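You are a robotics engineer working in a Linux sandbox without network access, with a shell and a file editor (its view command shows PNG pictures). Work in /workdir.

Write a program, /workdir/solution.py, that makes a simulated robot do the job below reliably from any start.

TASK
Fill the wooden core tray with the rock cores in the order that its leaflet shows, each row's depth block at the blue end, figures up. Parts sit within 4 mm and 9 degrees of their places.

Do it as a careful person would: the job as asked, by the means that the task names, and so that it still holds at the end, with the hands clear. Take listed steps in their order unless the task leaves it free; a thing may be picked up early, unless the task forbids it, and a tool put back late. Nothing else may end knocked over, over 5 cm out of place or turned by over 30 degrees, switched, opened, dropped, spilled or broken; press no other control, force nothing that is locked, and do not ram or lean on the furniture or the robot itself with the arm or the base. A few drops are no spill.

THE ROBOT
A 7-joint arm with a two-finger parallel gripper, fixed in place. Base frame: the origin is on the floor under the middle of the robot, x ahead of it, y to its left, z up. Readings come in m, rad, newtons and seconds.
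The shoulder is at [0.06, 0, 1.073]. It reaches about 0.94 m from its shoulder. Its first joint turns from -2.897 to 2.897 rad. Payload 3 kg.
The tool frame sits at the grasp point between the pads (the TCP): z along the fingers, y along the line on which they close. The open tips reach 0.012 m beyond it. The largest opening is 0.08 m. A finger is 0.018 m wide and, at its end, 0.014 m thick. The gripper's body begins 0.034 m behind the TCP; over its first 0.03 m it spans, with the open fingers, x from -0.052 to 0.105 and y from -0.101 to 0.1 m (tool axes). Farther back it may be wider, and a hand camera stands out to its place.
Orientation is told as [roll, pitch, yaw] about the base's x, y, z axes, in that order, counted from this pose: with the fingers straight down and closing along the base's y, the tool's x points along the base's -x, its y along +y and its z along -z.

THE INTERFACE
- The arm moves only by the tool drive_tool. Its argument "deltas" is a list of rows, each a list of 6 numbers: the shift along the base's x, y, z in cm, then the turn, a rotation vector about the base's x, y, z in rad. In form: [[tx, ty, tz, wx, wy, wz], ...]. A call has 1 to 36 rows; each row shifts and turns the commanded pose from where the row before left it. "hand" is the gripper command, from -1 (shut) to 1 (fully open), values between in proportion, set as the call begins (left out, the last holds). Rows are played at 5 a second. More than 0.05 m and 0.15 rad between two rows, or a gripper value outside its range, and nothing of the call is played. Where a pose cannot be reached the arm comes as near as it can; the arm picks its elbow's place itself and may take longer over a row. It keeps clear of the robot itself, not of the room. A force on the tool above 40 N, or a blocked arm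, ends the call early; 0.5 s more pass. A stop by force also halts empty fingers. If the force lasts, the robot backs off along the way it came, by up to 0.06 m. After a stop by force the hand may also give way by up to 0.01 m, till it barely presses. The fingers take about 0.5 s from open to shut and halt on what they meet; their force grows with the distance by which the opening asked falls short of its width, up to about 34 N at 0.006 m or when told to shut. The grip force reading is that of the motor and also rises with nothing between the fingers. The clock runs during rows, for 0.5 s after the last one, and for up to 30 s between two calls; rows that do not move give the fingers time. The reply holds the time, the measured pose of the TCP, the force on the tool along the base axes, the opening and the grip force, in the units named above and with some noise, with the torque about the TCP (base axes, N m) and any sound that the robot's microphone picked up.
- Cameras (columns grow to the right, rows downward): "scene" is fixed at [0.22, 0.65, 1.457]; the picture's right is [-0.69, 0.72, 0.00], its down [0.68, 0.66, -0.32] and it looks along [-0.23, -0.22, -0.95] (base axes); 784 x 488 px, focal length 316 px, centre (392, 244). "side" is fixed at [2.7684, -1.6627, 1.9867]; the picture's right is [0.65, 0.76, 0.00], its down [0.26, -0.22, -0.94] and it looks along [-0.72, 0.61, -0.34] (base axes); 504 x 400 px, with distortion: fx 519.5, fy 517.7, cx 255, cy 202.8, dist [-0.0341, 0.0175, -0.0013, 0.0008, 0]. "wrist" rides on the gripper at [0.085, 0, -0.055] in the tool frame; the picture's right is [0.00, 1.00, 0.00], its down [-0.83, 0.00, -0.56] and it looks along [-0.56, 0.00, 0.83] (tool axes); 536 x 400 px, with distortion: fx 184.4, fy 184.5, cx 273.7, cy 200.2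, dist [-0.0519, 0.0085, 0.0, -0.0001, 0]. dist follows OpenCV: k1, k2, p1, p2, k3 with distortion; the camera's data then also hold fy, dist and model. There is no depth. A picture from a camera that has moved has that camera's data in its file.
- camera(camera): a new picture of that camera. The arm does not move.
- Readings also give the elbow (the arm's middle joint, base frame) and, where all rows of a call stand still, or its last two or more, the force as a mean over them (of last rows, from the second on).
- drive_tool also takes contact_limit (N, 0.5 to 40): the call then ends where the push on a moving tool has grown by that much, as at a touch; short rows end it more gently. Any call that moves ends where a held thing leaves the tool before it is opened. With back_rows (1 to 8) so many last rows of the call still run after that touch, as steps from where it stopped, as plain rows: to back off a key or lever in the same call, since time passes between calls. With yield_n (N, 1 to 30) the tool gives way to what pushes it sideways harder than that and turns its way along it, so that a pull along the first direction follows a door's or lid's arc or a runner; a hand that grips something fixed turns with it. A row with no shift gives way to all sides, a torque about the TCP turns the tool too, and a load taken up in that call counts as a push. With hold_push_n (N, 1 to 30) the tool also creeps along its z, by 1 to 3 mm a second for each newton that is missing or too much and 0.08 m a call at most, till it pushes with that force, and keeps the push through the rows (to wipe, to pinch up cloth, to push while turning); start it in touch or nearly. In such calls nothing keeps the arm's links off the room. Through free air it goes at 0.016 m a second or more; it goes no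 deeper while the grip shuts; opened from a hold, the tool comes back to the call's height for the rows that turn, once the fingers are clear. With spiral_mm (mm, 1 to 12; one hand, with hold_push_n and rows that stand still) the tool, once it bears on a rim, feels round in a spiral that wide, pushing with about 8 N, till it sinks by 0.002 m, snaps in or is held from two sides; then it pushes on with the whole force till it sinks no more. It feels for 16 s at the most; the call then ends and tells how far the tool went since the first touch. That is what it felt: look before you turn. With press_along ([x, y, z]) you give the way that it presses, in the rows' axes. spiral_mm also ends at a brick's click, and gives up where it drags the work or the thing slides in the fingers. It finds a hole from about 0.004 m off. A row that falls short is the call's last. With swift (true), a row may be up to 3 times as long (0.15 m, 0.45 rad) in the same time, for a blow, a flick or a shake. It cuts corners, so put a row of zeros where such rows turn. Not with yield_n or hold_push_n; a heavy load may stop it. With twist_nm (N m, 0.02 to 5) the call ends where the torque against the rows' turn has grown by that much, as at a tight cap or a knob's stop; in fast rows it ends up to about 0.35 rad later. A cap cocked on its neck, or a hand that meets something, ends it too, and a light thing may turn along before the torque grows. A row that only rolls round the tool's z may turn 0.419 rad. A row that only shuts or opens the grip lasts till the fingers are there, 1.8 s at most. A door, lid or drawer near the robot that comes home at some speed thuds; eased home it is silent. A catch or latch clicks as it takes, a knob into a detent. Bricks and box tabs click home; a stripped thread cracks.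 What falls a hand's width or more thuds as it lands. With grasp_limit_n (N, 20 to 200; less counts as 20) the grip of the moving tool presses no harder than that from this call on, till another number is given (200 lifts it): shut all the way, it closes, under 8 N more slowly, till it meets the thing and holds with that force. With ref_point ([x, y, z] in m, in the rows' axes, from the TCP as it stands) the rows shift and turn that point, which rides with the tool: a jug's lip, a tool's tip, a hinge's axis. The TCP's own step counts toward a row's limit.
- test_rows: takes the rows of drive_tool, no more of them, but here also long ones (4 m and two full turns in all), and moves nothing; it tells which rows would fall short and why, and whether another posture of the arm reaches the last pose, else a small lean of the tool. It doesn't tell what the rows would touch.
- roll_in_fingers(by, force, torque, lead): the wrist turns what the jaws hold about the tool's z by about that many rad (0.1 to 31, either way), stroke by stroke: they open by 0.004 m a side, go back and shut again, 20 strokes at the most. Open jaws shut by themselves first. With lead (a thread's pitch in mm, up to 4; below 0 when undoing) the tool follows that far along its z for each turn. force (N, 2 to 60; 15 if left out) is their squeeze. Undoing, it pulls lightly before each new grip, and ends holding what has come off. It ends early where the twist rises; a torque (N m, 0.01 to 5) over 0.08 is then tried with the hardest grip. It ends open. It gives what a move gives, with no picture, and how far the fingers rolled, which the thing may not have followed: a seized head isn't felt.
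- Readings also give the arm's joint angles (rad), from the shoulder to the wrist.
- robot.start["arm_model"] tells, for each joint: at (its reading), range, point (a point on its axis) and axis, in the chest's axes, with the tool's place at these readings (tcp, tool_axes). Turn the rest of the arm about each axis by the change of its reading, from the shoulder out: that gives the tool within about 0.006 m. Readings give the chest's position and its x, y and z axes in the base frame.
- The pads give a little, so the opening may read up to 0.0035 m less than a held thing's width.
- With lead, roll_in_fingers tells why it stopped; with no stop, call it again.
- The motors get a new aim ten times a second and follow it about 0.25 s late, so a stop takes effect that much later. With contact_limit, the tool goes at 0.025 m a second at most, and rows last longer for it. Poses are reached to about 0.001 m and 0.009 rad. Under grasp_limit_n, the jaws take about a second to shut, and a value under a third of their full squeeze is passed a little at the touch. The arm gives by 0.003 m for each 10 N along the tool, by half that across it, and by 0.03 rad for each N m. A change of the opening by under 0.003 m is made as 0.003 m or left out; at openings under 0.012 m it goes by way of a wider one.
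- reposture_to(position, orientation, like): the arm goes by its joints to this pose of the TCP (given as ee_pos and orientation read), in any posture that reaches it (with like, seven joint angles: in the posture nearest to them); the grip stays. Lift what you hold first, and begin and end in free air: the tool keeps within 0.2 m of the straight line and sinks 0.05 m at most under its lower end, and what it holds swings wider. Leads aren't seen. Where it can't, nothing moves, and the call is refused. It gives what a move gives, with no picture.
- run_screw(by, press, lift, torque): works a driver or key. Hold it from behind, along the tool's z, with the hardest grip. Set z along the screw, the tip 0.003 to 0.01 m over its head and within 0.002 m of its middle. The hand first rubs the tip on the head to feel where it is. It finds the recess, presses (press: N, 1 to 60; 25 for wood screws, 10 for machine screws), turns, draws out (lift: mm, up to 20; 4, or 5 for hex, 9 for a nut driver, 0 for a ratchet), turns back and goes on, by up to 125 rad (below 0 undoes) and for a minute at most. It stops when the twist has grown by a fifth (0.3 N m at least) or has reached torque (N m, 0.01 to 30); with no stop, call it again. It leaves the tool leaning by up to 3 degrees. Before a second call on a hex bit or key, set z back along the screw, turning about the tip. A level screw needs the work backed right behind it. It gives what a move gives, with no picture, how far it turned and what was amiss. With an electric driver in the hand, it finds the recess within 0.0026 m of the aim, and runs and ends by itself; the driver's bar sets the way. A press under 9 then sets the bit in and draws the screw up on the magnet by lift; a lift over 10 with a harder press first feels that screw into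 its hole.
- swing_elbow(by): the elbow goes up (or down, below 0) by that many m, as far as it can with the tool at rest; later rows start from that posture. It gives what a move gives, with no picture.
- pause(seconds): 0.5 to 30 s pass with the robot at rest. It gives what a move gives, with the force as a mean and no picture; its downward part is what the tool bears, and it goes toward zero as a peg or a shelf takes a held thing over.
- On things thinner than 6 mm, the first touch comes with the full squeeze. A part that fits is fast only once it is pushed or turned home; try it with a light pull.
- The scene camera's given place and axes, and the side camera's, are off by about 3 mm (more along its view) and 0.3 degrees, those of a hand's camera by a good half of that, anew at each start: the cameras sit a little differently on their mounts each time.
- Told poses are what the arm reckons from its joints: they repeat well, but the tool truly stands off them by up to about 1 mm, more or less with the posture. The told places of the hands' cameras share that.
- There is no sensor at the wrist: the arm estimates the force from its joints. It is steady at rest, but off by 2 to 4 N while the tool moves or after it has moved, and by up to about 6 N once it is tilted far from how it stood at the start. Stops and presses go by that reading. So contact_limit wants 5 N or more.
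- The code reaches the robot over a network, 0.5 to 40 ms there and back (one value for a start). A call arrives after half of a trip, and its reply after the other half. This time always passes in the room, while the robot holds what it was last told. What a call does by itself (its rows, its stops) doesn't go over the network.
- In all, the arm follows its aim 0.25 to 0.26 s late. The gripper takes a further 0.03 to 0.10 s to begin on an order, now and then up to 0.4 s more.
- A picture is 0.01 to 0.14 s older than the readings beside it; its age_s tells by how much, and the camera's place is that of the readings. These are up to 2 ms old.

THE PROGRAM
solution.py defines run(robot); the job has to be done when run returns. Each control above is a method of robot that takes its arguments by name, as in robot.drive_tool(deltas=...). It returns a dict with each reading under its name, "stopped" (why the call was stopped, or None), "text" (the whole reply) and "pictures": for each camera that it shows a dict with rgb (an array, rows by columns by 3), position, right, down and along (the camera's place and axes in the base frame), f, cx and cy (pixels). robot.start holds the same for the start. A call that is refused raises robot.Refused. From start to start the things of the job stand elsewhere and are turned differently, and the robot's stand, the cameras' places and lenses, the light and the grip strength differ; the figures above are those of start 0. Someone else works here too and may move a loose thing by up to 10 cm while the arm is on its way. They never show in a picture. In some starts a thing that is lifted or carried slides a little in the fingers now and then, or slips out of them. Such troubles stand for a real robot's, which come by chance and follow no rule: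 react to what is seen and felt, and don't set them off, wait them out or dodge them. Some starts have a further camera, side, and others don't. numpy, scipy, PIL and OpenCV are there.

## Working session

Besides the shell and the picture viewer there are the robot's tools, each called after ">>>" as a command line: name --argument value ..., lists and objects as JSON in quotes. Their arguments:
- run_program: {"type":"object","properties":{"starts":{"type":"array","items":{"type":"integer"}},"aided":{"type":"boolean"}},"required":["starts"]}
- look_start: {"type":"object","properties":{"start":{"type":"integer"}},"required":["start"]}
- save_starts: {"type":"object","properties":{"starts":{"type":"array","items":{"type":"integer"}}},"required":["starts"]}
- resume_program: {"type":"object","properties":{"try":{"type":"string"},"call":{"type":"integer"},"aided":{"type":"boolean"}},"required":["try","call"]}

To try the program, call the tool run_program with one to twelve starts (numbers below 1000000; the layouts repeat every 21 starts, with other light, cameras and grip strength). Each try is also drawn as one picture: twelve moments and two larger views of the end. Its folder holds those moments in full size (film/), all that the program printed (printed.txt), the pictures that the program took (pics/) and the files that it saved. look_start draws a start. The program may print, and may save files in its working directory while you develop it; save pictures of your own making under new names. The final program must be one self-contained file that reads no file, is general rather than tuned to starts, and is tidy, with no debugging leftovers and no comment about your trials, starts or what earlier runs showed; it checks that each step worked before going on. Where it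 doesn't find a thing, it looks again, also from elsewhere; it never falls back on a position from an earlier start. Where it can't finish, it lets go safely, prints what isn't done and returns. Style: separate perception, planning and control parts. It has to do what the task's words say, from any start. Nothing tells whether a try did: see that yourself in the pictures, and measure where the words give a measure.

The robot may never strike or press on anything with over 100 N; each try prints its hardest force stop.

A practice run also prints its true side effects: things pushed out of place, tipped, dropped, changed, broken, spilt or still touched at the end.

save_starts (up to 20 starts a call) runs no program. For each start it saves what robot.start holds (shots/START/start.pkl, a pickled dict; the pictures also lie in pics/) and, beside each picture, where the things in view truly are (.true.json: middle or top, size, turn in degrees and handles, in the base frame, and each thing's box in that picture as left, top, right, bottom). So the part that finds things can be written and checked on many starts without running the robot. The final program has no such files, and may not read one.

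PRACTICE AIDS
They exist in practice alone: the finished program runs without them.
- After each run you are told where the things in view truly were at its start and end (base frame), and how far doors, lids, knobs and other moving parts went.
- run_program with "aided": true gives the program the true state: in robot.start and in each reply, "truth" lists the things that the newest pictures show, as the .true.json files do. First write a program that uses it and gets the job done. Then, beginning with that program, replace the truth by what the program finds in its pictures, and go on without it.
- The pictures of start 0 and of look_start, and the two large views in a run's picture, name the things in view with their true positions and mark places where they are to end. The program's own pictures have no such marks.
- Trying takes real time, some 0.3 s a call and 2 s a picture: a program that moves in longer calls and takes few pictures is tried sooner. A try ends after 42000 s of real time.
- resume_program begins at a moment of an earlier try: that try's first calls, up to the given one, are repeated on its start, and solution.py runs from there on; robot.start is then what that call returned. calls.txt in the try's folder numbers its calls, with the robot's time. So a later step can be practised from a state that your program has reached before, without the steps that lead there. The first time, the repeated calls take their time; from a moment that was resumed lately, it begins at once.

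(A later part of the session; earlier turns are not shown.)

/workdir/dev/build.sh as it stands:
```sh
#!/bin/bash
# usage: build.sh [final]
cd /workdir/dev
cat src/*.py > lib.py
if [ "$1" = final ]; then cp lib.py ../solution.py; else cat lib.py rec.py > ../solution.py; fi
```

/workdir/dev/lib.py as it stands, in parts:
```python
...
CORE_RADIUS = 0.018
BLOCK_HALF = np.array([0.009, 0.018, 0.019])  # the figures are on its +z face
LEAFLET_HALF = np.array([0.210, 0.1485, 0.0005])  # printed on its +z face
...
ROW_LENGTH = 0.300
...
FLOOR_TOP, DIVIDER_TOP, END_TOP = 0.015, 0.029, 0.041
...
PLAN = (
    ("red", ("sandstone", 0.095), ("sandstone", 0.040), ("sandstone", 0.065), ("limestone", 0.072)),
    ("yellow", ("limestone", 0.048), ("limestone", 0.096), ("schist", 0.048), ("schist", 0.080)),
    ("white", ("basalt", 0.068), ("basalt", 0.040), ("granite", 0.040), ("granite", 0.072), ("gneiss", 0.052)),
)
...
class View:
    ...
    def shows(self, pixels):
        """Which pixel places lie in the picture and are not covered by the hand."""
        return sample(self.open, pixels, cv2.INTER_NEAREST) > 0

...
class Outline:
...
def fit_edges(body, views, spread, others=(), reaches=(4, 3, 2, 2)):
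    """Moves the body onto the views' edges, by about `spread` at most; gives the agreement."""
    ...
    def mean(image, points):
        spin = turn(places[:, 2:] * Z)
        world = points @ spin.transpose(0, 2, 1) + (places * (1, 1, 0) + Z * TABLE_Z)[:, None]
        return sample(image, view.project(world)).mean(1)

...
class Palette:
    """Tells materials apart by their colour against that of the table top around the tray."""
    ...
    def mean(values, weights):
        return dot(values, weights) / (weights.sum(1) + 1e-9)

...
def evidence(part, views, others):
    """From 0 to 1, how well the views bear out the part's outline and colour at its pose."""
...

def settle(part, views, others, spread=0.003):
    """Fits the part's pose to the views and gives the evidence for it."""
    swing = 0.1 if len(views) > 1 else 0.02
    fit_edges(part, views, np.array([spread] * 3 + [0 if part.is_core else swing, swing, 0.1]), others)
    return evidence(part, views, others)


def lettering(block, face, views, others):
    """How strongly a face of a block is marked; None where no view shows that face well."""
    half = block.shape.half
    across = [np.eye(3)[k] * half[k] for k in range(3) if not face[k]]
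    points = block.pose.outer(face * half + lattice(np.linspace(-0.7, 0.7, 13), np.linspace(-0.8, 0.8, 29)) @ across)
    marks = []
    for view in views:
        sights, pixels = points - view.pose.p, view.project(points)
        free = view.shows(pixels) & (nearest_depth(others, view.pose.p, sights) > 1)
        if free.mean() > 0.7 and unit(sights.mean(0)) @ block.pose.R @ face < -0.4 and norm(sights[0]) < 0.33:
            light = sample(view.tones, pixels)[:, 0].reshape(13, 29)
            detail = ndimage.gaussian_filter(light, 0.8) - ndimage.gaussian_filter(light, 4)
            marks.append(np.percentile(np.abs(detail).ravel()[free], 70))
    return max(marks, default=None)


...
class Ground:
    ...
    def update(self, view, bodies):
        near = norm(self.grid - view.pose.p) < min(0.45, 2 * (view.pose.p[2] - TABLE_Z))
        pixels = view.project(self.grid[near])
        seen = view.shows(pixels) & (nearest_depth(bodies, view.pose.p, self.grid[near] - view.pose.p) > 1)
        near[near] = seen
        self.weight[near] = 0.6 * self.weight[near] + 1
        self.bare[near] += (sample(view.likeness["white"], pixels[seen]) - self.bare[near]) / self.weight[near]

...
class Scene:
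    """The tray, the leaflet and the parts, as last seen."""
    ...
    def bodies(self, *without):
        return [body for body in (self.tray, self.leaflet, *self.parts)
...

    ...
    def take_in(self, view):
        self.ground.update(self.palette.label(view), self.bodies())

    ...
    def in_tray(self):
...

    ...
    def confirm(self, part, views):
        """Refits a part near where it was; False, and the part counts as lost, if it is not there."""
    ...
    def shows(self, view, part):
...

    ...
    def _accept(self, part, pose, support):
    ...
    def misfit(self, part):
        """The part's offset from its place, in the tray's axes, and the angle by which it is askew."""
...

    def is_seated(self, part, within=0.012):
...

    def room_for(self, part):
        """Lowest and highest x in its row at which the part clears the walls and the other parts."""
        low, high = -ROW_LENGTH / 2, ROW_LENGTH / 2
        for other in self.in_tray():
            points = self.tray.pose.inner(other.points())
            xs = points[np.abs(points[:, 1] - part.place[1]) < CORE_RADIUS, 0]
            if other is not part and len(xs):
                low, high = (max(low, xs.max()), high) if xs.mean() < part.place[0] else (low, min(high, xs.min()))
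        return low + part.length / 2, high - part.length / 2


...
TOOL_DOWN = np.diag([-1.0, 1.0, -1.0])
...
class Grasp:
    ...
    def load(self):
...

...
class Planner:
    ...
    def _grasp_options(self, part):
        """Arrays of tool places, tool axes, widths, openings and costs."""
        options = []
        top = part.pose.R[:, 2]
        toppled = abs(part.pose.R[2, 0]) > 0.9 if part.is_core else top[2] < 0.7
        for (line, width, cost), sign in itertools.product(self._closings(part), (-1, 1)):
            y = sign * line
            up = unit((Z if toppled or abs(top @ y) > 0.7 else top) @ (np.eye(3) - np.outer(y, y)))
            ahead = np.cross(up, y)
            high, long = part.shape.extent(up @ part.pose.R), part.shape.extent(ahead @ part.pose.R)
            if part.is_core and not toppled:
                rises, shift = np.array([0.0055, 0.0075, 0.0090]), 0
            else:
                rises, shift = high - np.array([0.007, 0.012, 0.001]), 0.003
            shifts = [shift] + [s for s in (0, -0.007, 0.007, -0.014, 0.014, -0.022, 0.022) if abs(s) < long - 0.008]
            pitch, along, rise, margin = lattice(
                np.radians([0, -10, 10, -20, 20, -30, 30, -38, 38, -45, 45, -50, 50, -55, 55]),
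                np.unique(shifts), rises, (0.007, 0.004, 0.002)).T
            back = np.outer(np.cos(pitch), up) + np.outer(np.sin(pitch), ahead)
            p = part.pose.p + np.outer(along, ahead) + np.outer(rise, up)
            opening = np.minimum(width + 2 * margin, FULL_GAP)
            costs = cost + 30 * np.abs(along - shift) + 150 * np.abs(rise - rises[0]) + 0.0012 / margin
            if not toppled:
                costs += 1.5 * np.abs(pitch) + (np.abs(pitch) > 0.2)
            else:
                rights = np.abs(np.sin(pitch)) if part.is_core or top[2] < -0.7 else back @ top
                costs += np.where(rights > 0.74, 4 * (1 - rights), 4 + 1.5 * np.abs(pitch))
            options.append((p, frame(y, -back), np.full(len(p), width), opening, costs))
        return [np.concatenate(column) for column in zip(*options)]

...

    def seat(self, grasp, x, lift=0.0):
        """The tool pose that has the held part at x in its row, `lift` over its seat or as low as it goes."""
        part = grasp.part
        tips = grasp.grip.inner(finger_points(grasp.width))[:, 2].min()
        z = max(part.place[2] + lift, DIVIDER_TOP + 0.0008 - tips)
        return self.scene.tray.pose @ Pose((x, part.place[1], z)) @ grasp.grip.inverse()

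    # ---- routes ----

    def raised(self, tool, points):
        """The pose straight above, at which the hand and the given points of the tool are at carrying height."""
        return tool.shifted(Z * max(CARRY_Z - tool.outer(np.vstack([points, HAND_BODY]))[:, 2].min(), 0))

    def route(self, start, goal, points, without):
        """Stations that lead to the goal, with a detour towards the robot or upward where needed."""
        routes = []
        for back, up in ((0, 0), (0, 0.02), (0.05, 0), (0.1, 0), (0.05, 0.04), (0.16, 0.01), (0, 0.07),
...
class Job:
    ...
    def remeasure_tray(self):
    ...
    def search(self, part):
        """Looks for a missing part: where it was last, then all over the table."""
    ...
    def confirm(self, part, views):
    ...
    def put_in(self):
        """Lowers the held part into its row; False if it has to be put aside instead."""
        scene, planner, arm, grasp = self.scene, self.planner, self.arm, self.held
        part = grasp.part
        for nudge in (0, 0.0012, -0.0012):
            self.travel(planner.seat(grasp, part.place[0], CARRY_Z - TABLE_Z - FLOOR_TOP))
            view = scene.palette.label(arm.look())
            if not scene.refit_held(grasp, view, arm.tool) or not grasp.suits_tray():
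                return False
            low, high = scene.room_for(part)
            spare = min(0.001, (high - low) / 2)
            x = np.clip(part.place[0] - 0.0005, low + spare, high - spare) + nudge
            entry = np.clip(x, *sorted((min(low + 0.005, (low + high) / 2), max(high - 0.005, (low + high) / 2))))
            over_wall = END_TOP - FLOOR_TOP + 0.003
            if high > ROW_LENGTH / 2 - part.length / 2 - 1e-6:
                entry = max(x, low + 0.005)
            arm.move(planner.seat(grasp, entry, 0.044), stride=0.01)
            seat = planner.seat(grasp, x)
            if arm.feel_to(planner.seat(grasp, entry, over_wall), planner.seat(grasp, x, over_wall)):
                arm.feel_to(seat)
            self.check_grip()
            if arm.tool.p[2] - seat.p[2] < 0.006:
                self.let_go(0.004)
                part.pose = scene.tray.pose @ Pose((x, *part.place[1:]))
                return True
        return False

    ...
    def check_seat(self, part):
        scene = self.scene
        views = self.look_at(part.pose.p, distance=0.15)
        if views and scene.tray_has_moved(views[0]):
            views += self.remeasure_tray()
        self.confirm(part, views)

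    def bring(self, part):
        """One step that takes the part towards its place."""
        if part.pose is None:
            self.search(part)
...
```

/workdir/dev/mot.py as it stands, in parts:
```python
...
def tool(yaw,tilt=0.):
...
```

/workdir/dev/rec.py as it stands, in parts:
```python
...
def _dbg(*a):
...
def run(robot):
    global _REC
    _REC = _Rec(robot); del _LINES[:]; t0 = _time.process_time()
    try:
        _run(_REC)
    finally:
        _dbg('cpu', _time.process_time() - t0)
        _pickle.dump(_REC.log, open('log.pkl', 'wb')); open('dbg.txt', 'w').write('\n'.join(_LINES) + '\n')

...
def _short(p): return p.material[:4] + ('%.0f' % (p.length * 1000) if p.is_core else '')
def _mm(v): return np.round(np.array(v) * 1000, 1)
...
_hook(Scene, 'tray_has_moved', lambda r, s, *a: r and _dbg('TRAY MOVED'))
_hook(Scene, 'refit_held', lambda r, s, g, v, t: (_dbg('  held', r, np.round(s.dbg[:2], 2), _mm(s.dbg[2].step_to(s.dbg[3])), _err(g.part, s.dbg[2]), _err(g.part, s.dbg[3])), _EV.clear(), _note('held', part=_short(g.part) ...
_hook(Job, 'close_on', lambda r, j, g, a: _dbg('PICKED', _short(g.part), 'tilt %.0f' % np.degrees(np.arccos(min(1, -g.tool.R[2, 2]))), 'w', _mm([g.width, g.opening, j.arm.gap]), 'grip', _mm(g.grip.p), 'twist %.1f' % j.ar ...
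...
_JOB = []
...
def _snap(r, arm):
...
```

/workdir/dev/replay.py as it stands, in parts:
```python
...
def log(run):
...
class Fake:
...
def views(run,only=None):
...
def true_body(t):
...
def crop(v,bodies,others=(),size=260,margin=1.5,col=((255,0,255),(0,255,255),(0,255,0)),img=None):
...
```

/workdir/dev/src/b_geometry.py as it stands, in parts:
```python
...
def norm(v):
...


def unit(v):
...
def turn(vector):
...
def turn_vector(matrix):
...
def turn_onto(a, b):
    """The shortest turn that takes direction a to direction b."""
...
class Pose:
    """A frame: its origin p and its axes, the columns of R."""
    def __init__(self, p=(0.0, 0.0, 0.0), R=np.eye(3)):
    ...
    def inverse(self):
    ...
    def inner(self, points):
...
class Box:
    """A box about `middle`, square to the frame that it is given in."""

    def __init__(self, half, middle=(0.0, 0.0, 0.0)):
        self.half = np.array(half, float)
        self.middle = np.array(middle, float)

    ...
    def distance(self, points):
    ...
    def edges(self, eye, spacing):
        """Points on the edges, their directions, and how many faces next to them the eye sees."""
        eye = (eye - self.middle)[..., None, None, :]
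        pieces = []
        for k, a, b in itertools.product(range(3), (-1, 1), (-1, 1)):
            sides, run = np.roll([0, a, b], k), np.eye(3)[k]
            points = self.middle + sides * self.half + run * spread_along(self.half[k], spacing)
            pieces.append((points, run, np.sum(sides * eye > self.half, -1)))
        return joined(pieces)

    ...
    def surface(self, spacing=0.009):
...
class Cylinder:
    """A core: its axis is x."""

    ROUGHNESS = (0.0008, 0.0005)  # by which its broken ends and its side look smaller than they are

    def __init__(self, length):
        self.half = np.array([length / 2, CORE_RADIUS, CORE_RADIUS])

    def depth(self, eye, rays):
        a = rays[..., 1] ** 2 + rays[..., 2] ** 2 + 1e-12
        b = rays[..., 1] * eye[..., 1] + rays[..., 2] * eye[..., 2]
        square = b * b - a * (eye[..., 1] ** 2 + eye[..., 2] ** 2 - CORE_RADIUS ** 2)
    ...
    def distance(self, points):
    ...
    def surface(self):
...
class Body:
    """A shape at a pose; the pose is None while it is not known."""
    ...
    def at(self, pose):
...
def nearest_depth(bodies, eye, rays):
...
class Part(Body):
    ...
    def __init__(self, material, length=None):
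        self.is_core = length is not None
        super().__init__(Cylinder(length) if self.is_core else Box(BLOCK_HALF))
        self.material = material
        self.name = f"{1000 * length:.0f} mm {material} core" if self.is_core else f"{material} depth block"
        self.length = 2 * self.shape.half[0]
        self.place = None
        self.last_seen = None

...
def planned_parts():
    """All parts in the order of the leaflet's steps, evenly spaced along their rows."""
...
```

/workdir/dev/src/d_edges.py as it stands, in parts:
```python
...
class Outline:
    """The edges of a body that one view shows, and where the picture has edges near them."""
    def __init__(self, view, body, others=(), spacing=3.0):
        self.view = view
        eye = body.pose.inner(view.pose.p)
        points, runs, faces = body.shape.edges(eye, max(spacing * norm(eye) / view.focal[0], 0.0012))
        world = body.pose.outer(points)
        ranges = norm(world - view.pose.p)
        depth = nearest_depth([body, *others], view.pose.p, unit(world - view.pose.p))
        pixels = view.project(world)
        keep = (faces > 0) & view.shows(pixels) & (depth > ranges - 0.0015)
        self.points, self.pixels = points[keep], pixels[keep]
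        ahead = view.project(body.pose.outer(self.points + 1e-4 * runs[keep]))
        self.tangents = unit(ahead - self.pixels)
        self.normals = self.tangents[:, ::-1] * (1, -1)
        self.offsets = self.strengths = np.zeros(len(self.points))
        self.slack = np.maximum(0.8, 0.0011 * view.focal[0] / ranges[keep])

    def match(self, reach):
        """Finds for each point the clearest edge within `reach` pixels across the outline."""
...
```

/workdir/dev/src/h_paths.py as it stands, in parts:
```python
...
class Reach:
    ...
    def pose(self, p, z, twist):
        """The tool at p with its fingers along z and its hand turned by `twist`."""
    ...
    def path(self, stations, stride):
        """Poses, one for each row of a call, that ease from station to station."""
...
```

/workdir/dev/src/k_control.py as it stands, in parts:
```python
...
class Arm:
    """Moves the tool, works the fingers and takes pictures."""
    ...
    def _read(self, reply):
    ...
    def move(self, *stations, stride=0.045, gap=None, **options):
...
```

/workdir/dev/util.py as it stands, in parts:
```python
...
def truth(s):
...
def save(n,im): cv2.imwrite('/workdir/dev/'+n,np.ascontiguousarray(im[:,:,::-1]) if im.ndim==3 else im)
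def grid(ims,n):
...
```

View /workdir/runs/008_start2/film.png

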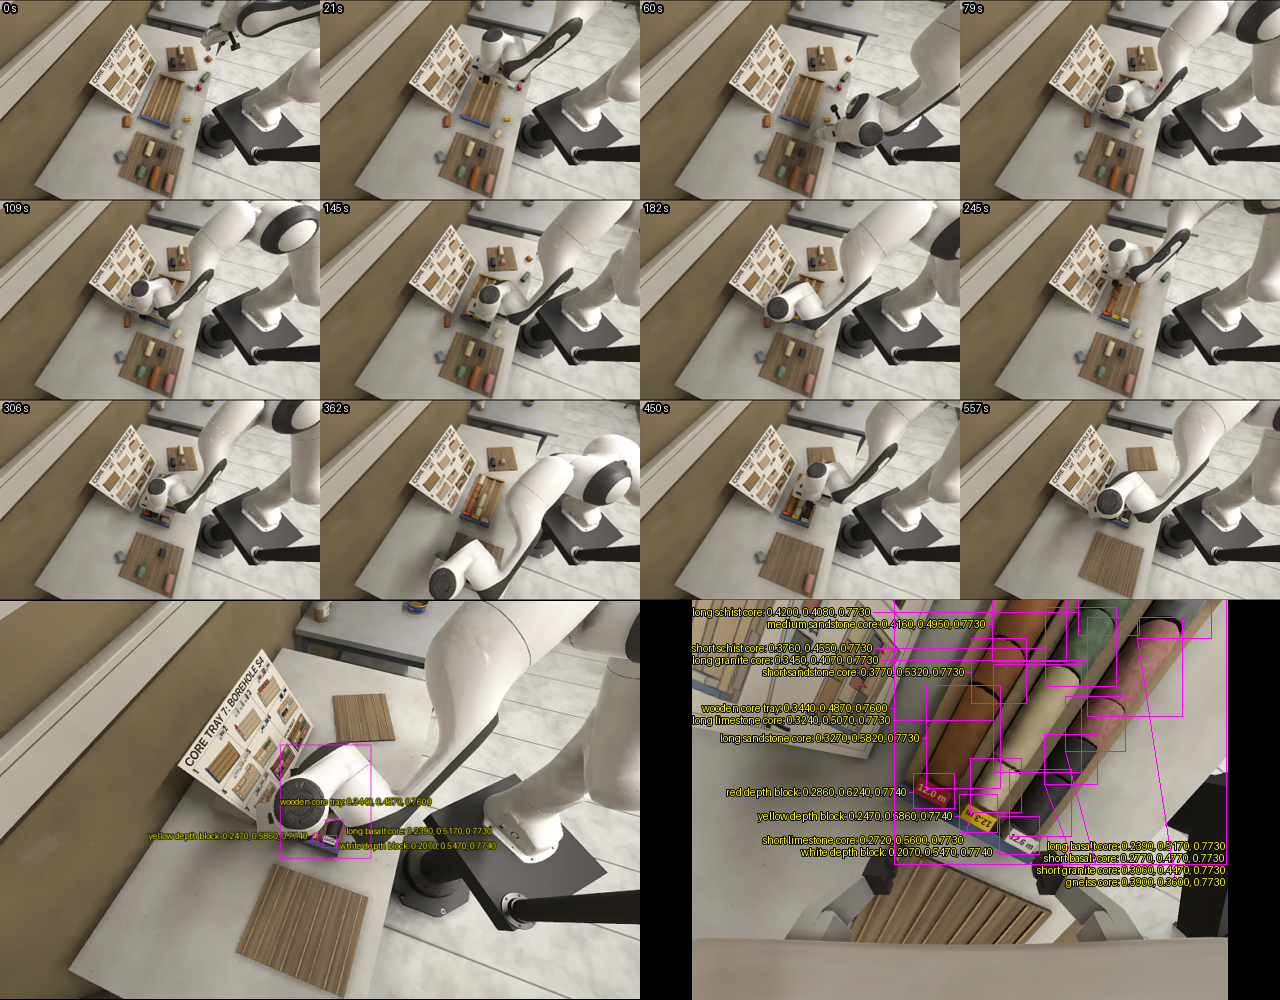

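```bash
cd /workdir/dev && cp -r src src_v1 && cat > rel.py <<'E'
from replay import *
import sys
L=log(sys.argv[1]); arm=Arm(Fake(L)); tray=None; hist=[]
for i,(n,kw,d) in enumerate(L):
    st=d.get('notes',{}).get('state')
    if st and st['tray']: tray=Pose(*st['tray'])
    if 'ee_pos' in d and tray:
        arm._read(d); t=tray.inverse()@arm.tool
        hist.append('%d p %s z %.4f rot %s gap %.1f F %s'%(i,(t.p[:2]*1000).round(1),arm.tool.p[2],np.degrees(turn_vector(t.R@(TOOL_DOWN@turn(Z*np.pi)).T)).round(1),arm.gap*1000,(np.array(d['ft_force'])@tray.R).round(1)))
        if abs(kw.get('hand',9))<.01: print('\n'.join(hist[-3:])); print()
E
python rel.py 008_start2 | head -48; ls ../runs/008_start2/pics | head -5;  ls ../runs/008_start2/film
```

```text
40 p [-136.7    0.3] z 0.8152 rot [-0.5  0.3  0.1] gap 36.0 F [0.4 0.1 0.6]
41 p [-136.8    0. ] z 0.7858 rot [ 0.1 -0.  -0.4] gap 36.0 F [-0.2  0.8  1.6]
42 p [-1.367e+02 -1.000e-01] z 0.7859 rot [ 0.1 -0.  -0.4] gap 39.9 F [-0.2  0.6  1.8]

57 p [-136.6   55.2] z 0.8139 rot [-0.2 -0.1 -0.2] gap 36.0 F [0.7 1.3 1.9]
58 p [-136.8   55.4] z 0.7863 rot [-0.2 -0.1 -0.2] gap 36.0 F [-0.5  0.2  2.2]
59 p [-136.5   55.5] z 0.7863 rot [-0.3  0.2  0.1] gap 39.9 F [0.2 1.5 1. ]

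75 p [-136.   -54.6] z 0.8148 rot [ 0.4 -0.2 -0.4] gap 36.0 F [ 1.2 -0.1  1.5]
76 p [-135.8  -54.7] z 0.7860 rot [-0.3  0.1  0.1] gap 36.0 F [1.4 0.9 4. ]
77 p [-135.9  -54.7] z 0.7847 rot [-0.3  0.1  0.1] gap 39.9 F [ 0.9 -0.5  2.1]

92 p [-82.   55.3] z 0.8072 rot [-0.1  0.  -0.1] gap 35.9 F [-0.1  0.6 -0.8]
93 p [-80.8  54.6] z 0.7822 rot [ 0.4 -0.  -0. ] gap 35.9 F [-0.1  2.3  2.4]
94 p [-80.6  54.4] z 0.7812 rot [ 0.3 -0.  -0. ] gap 39.8 F [2.3 1.6 1.7]

115 p [-12.   54.6] z 0.8072 rot [0.2 0.  0. ] gap 35.5 F [0.4 1.6 0.6]
116 p [-11.1  55.1] z 0.7817 rot [-0.3 -0.2  0. ] gap 35.5 F [0.3 1.1 0.3]
117 p [-11.3  55.2] z 0.7818 rot [-0.4  0.1  0.1] gap 40.5 F [-0.7  0.7  1.1]

132 p [50.8 55.6] z 0.8061 rot [ 0.  -0.3  0.2] gap 35.5 F [1.4 1.6 0.6]
133 p [51.1 54.5] z 0.7812 rot [-0.  -0.4 -0.4] gap 35.5 F [ 1.1  1.4 -0.1]
134 p [51.1 54.5] z 0.7812 rot [-0.  -0.4 -0.4] gap 39.6 F [1.4 0.9 0.4]

149 p [113.7  55.1] z 0.8065 rot [ 0.1 -0.1  0. ] gap 35.7 F [2.1 0.9 0. ]
150 p [112.  55.] z 0.7815 rot [-0.1  0.4  0. ] gap 35.7 F [0.6 1.1 1.4]
151 p [112.1  55. ] z 0.7815 rot [-0.1  0.4  0. ] gap 39.8 F [0.2 1.3 2.6]

166 p [-104.6    0.3] z 0.8066 rot [-0.2  0.2 -0.2] gap 35.9 F [1.3 0.2 1. ]
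167 p [-104.4   -0.5] z 0.7817 rot [-0.2  0.2 -0.2] gap 35.9 F [0.6 1.1 0.5]
168 p [-104.5   -0.5] z 0.7817 rot [-0.  -0.3 -0.2] gap 39.8 F [-0.2 -0.1  1.6]

189 p [-28.8   0. ] z 0.8077 rot [ 0.1 -0.1  0.2] gap 35.9 F [-0.3  0.7 -2. ]
190 p [-28.5   0. ] z 0.7811 rot [-0.  -0.1 -0.3] gap 35.9 F [0.8 0.9 0.2]
191 p [-28.5   0. ] z 0.7812 rot [-0.  -0.1 -0.3] gap 39.8 F [0.8 0.7 1.9]

206 p [44.4  0.6] z 0.8072 rot [-0.3  0.  -0.2] gap 35.5 F [0.3 0.5 1.9]
207 p [45.5 -0.3] z 0.7819 rot [0.1 0.1 0.3] gap 35.5 F [-0.1  1.2  1.4]
208 p [45.5 -0.3] z 0.7820 rot [0.1 0.1 0.3] gap 39.6 F [-0.2  1.2  2.7]

223 p [ 1.093e+02 -1.000e-01] z 0.8070 rot [ 0.1 -0.  -0.2] gap 35.7 F [ 1.3  0.6 -0.2]
224 p [ 1.099e+02 -1.000e-01] z 0.7812 rot [-0.  -0.  -0.2] gap 35.7 F [-0.1  1.5  0.7]
225 p [ 1.098e+02 -1.000e-01] z 0.7812 rot [-0.  -0.   0.3] gap 39.8 F [-0.2  1.6  2.1]

240 p [-96. -55.] z 0.8063 rot [ 0.1 -0.2 -0.5] gap 35.7 F [1.3 0.9 0.5]
241 p [-95.3 -55. ] z 0.7816 rot [-0.1  0.3  0. ] gap 35.7 F [-0.8  1.   1.7]
242 p [-95.3 -55. ] z 0.7816 rot [-0.1  0.3  0. ] gap 39.8 F [-0.7  1.3  3. ]

000_scene.json
000_scene.png
000_wrist.json
000_wrist.png
001_scene.json
00_0s.png
01_21s.png
02_60s.png
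03_79s.png
04_109s.png
05_145s.png
06_182s.png
07_245s.png
08_306s.png
09_362s.png
10_450s.png
11_557s.png
```

```bash
cd /workdir/dev && cat > t1.py <<'E'
from replay import *
L=log('008_start2'); c=np.array(L[0][2]['ee_pos']); prev=c.copy(); E=[];F=[]
for i,(n,kw,d) in enumerate(L):
    if n=='drive_tool':
        s=np.sum(kw['deltas'],0)[:3]/100; c=c+s; E.append((np.array(d['ee_pos'])-c)*1000); F.append((d['ee_pos']-(prev+s))*1000); prev=np.array(d['ee_pos'])
E=np.array(E);F=np.array(F); print(E[::12].round(1).tolist()); print(E.std(0),F.std(0),E.mean(0))
E
python t1.py
```

```text
[[-0.2, -0.3, 0.8], [-0.6, -0.8, -1.0], [0.3, -0.8, -1.2], [0.9, -0.5, 0.0], [0.1, -1.1, 0.3], [-0.3, -0.1, -0.4], [-0.5, 0.3, -0.0], [0.5, 0.4, 0.5], [0.0, 0.3, 0.9], [0.0, -0.2, 1.6], [0.0, -0.3, 2.6], [0.3, 0.4, 3.3], [0.9, -0.2, 4.6], [0.9, -0.5, 3.8], [0.4, -0.3, 4.2], [0.8, 0.5, 5.0], [0.5, 0.4, 4.4], [1.0, 0.1, 4.3], [0.7, -0.8, 5.5], [0.4, -1.5, 5.3]]
[0.6446045  0.51195206 2.32860636] [0.351651   0.41016164 0.44082417] [ 0.40104402 -0.29158434  2.25729421]
```

```bash
cd /workdir/dev && cat >> replay.py <<'E'
def short(p): return p.material[:4]+('%.0f'%(p.length*1000) if p.is_core else '')
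def tname(p):
    if not p.is_core: return p.name
    ls=sorted(c[1] for r in PLAN for c in r[1:] if c[0]==p.material); k=int(np.argmin(np.abs(np.array(ls)-p.length)))
    return {1:[''],2:['short ','long '],3:['short ','medium ','long ']}[len(ls)][k]+p.material+' core'
def state(L,calls):
    """scene as known just before the last of these camera calls, and the labelled views"""
    arm,sc,V=views(L,calls); st=L[calls[-1]][2]['notes']['state']; S=Scene(); f=lambda x:x and Pose(*x)
    S.tray.pose=S.table=f(st['tray']); S.leaflet=st['leaflet'] and Body(Box(LEAFLET_HALF),f(st['leaflet']))
    for p,x in zip(S.parts,st['parts']):
        if x: S._accept(p,f(x),1)
    S.palette=Palette.__new__(Palette); S.palette.tint=st['tint']
    for v in V: v.pose=v.told@f(st['mount']); S.take_in(v)
    S.by={short(p):p for p in S.parts}; S.arm=arm
    return S,V
E
cat > t1.py <<'E'
from replay import *
L=log('008_start2'); ims=[]
for n,c in (('yell',[30,32]),('red',[47,49]),('whit',[65,67])):
    S,V=state(L,c); p=S.by[n]; S.confirm(p,V)
    for v in V: ims.append(crop(v,[p,true_body(v.truth[p.name])],size=400,margin=1.3))
for c in (38,55,73,90,113,272):
    S,V=state(L,[c]); h=L[c][2]['notes']['held']; p=S.by[h['part']]
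    ims.append(crop(V[0],[p.at(Pose(*h['exp'])),p.at(Pose(*h['found']))],size=400,margin=1.3,img=V[0].rgb*1.5))
util.save('t.png',util.grid(ims,4))
E
python t1.py
```

```text
(no output)
```

View /workdir/dev/t.png

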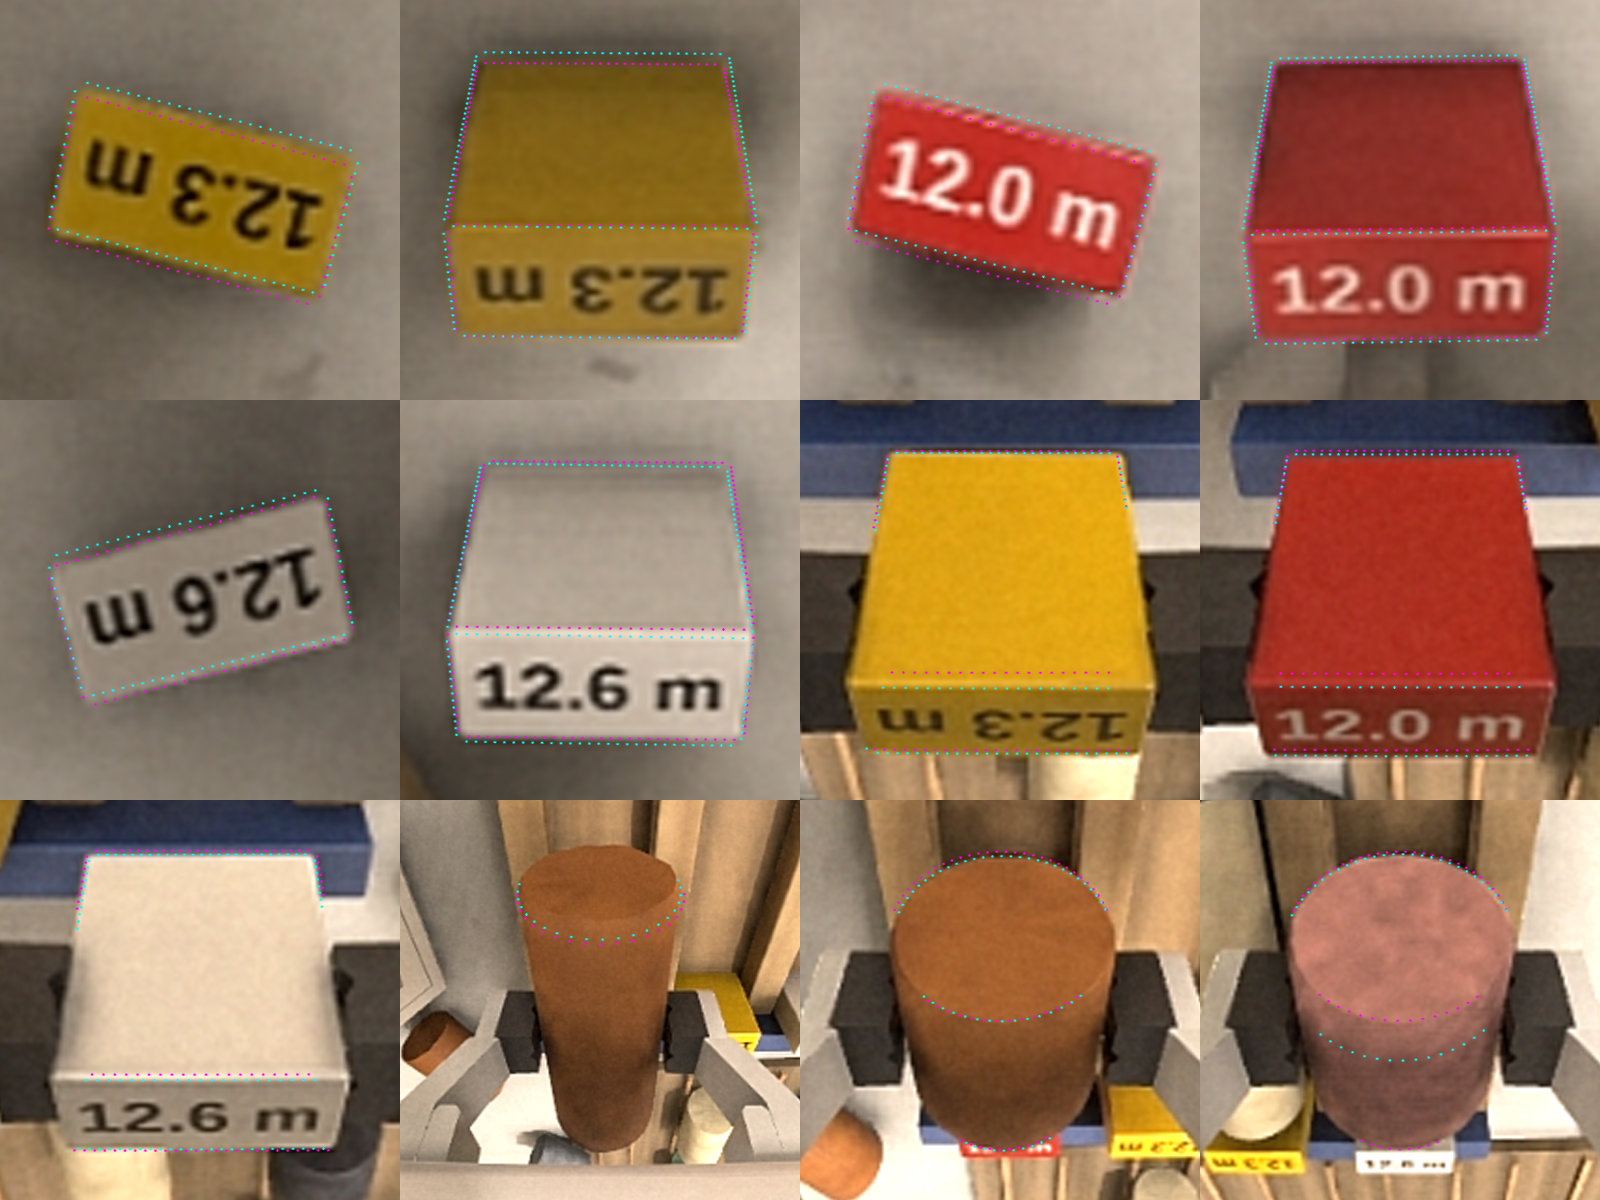

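```bash
cd /workdir/dev && python - <<'E'
p='src/d_edges.py'; s=open(p).read()
s=s.replace("        depth = nearest_depth([body, *others], view","        hiding = [body, *others] if isinstance(body.shape, TrayShape) else others\n        depth = nearest_depth(hiding, view")
open(p,'w').write(s)
p='src/b_geometry.py'; s=open(p).read()
s=s.replace('''    def __init__(self, half, middle=(0.0, 0.0, 0.0)):
''','''    def __init__(self, half, middle=(0.0, 0.0, 0.0), chamfer=0.0):
        self.chamfer = chamfer
''').replace("points = self.middle + sides * self.half + run","points = self.middle + sides * (self.half - self.chamfer / 2) + run").replace("else Box(BLOCK_HALF))","else Box(BLOCK_HALF, chamfer=0.0006))")
open(p,'w').write(s)
E
./build.sh; cat > t1.py <<'E'
from replay import *
import re
L=log('008_start2'); cases=[]
for l in open('../runs/008_start2/dbg.txt'):
    m=re.match(r'\[(\d+)\] PICKED (\w+)',l)
    if m:
        c=[i for i in range(int(m[1])) if L[i][0]=='camera'][-2:]; S,V=state(L,c); cases.append((S,V,S.by[m[2]]))
for r in [(0,0),(.0004,.0002),(.0008,.0002),(.0012,.0002),(.0016,.0002),(.0008,0),(.0008,.0004),(.0012,.0004),(.0008,.0006)]:
    Cylinder.ROUGHNESS=r; x=[]
    for S,V,p in cases[3:]:
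        t=p.at(p.pose); e=settle(t,V,S.bodies(p)); tr=V[0].truth[tname(p)]; d=(t.pose.p-tr['centre'])@V[1].tool.R*1000
        o=[Outline(v,t,S.bodies(p)).match(3) for v in V]; off=np.concatenate([k.offsets[k.strengths>.5] for k in o])
        x.append(np.r_[e,np.median(abs(off)),d])
    print(r,np.mean(x,0).round(2),np.std(x,0).round(2))
for ch in (0,.0004,.0008,.0012):
    x=[]
    for S,V,p in cases[:3]:
        p.shape.chamfer=ch;t=p.at(p.pose); e=settle(t,V,S.bodies(p)); tr=V[0].truth[tname(p)]; d=(t.pose.p-tr['centre'])@V[1].tool.R*1000
        o=[Outline(v,t,S.bodies(p)).match(3) for v in V]; off=np.concatenate([k.offsets[k.strengths>.5] for k in o])
        x.append(np.r_[e,np.median(abs(off)),d,np.degrees(np.arccos(t.pose.R[2,2]))])
    print(ch,np.round(x,2).tolist())
E
python t1.py
```

```text
(0, 0) [ 0.84  0.34 -0.75  0.13  1.27] [0.08 0.06 0.79 0.41 0.73]
(0.0004, 0.0002) [ 0.91  0.33 -0.44  0.12  0.53] [0.08 0.05 0.57 0.42 0.69]
(0.0008, 0.0002) [ 0.93  0.31 -0.32  0.11  0.36] [0.09 0.05 0.48 0.41 0.54]
(0.0012, 0.0002) [ 0.91  0.3  -0.06  0.1   0.08] [0.1  0.06 0.46 0.41 0.49]
(0.0016, 0.0002) [ 0.88  0.28  0.27  0.09 -0.24] [0.09 0.05 0.47 0.41 0.54]
(0.0008, 0) [ 0.91  0.28 -0.42  0.11  0.82] [0.09 0.06 0.52 0.41 0.51]
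(0.0008, 0.0004) [ 0.93  0.36 -0.2   0.08 -0.17] [0.1  0.05 0.46 0.43 0.74]
(0.0012, 0.0004) [ 0.91  0.35  0.11  0.07 -0.39] [0.11 0.07 0.46 0.43 0.6 ]
(0.0008, 0.0006) [ 0.91  0.42 -0.09  0.06 -0.57] [0.1  0.05 0.47 0.45 0.96]
0 [[0.91, 0.25, -2.38, -0.18, 1.98, 2.47], [0.92, 0.18, -1.83, 0.02, 2.21, 1.32], [0.95, 0.2, 0.68, 0.43, 0.15, 1.14]]
0.0004 [[0.93, 0.15, -1.88, -0.19, 1.4, 2.03], [0.97, 0.1, -1.24, 0.04, 1.5, 0.98], [0.94, 0.13, 0.79, 0.33, -0.15, 0.86]]
0.0008 [[0.96, 0.2, -1.46, -0.2, 0.96, 1.6], [0.96, 0.21, -0.94, 0.07, 1.13, 0.24], [0.93, 0.2, 0.71, 0.18, -0.6, 1.68]]
0.0012 [[0.97, 0.31, -0.85, -0.28, 0.36, 1.35], [0.94, 0.21, -0.43, 0.1, 0.27, 1.59], [0.89, 0.42, 0.93, 0.12, -1.12, 1.89]]
```

```bash
cd /workdir/dev && cat > ed.py <<'E'
def sub(f,a,b,n=1):
    import glob
    p=glob.glob(f'/workdir/dev/src/{f}*')[0] if len(f)==1 else '/workdir/dev/'+f; s=open(p).read()
    assert s.count(a)>=1,('missing',a)
    assert n==0 or s.count(a)==n,('count',s.count(a),a)
    open(p,'w').write(s.replace(a,b))
def cut(f,a,b,new):
    import glob
    p=glob.glob(f'/workdir/dev/src/{f}*')[0] if len(f)==1 else '/workdir/dev/'+f; s=open(p).read()
    i=s.index(a); j=s.index(b,i) if b else len(s)
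    open(p,'w').write(s[:i]+new+s[j:])
E
python - <<'E'
from ed import *
sub('b','(0.0008, 0.0005)','(0.0011, 0.0002)'); sub('b','chamfer=0.0006','chamfer=0.0007')
cut('f','def settle','def lettering','''def settle(part, views, others):
    """Fits the part's pose to the views, level if it is nearly so, and gives the evidence for it."""
    swing = 0.1 if len(views) > 1 else 0.01
    upward = np.abs(part.pose.R[2])
    fit_edges(part, views, np.r_[[0.003] * 3, (swing + 0.1 * upward) * (not part.is_core, 1, 1)], others)
    up = part.pose.R[2]
    level = np.round(up) if abs(up[0]) > 0.5 or not part.is_core else unit(up * (0, 1, 1))
    if norm(up - level) < (0.03 if part.is_core else 0.08):
        part.pose = Pose(part.pose.p, part.pose.R @ turn_onto(level, up))
        fit_edges(part, views, np.r_[[0.002] * 3, 0.05 * np.abs(level)], others, (2, 2))
    return evidence(part, views, others)


''')
sub('i','DIVIDER_TOP + 0.0008 - tips','DIVIDER_TOP + 0.0019 - tips')
sub('i','[0.0055, 0.0075, 0.0090]','[0.006, 0.0075, 0.009]')
sub('i','1.5 * np.abs(pitch) + (np.abs(pitch) > 0.2)','1.5 * np.abs(pitch) + (np.abs(pitch) > 0.2) + 0.2 * (pitch != 0)')
sub('g','''            points = self.tray.pose.inner(other.points())
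            xs = points[np.abs(points[:, 1] - part.place[1]) < CORE_RADIUS, 0]
''','''            points = self.tray.pose.inner(other.points())
            if self.is_seated(other):
                points = other.shape.surface() + self.tray.pose.inner(other.pose.p)
            xs = points[np.abs(points[:, 1] - part.place[1]) < CORE_RADIUS, 0]
''')
sub('i','''    # ---- routes ----
''','''    def aim(self, part):
        """Where along its row the part goes down between its neighbours, and where it is to end.

        It ends a little towards the blue end, which leaves room for the row's last core, and shoves
        on a neighbour that is a little in its way."""
        low, high = self.scene.room_for(part)
        wall = (ROW_LENGTH - part.length) / 2
        x = np.clip(part.place[0] - 0.0008, -wall + 0.0013, wall - 0.002)
        if high < wall:
            entry = np.clip(x, min(low + 0.004, (low + high) / 2), max(high - 0.004, (low + high) / 2))
            return entry, x
        return max(x, low + 0.004), max(x, min(low + 0.0005, wall - 0.0014, part.place[0]))

    # ---- routes ----
''')
cut('m','            low, high = scene.room_for(part)\n            spare','            arm.move(planner.seat(grasp, entry, 0.044)','''            entry, x = planner.aim(part) + np.array(nudge)
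            over_wall = END_TOP - FLOOR_TOP + 0.003
''')
sub('m','''            views += self.remeasure_tray()
        self.confirm(part, views)
''','''            views += self.remeasure_tray()
        for other in scene.in_tray():
            if other is not part and other.distance(part.pose.p) < part.length / 2 + 0.01 and views and scene.shows(views[0], other):
                scene.confirm(other, views[:1])
        self.confirm(part, views)
''')
sub('rec.py','''        _dbg('cpu',''','''        if _JOB and _JOB[-1].scene.tray.pose: _dbg('FINAL', ' '.join('%s %s' % (_short(p), p.pose and _mm(_JOB[-1].scene.misfit(p)[0])[:2].tolist()) for p in _JOB[-1].scene.parts)); _snap(None, _JOB[-1].arm)
        _dbg('cpu',''')
sub('rec.py',"np.round(s.dbg[:2], 2)","'%.2f %.2f' % s.dbg[:2]")
E
./build.sh; cat > rep.py <<'E'
"""short report of runs: python rep.py 009 [-v]"""
import sys,glob,re,os
from replay import *
for d in sorted(glob.glob(f'/workdir/runs/{sys.argv[1]}*'),key=os.path.getmtime):
    run=d.split('/')[-1]
    if not os.path.exists(d+'/dbg.txt'): print(run,'no dbg'); continue
    T=open(d+'/dbg.txt').read().split('\n'); print('==',run,T[-2])
    for l in T:
        if re.search('SETBACK|FAILED|ASIDE|SLID|MOVED|  short|Traceback|confirm \w+ False|held False|direct False|missing \[.+\]|leaflet None',l): print('  ',l[:150])
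    L=pickle.load(open(d+'/log.pkl','rb')); st=L[-1][2].get('notes',{}).get('state')
    if not st: continue
    tray=Pose(*st['tray']); P=planned_parts(); tr={}
    for n,kw,r in L: tr.update({t['name']:t for t in r.get('truth',[])})
    m=np.array([(tray.inner(x[0])-p.place)*1000 if x else [99]*3 for p,x in zip(P,st['parts'])])
    print('   seen x',' '.join('%.1f'%v for v in m[:,0]),'max xy %.1f'%norm(m[:,:2]).max())
    if tr:
        t=np.array([(tray.inner(np.array(tr[tname(p)]['centre']))-p.place)*1000 for p in P]); print('   true x',' '.join('%.1f'%v for v in t[:,0]),'max %.1f'%norm(t).max(),'maxy %.1f'%abs(t[:,1]).max())
E
```

```text
(no output)
```

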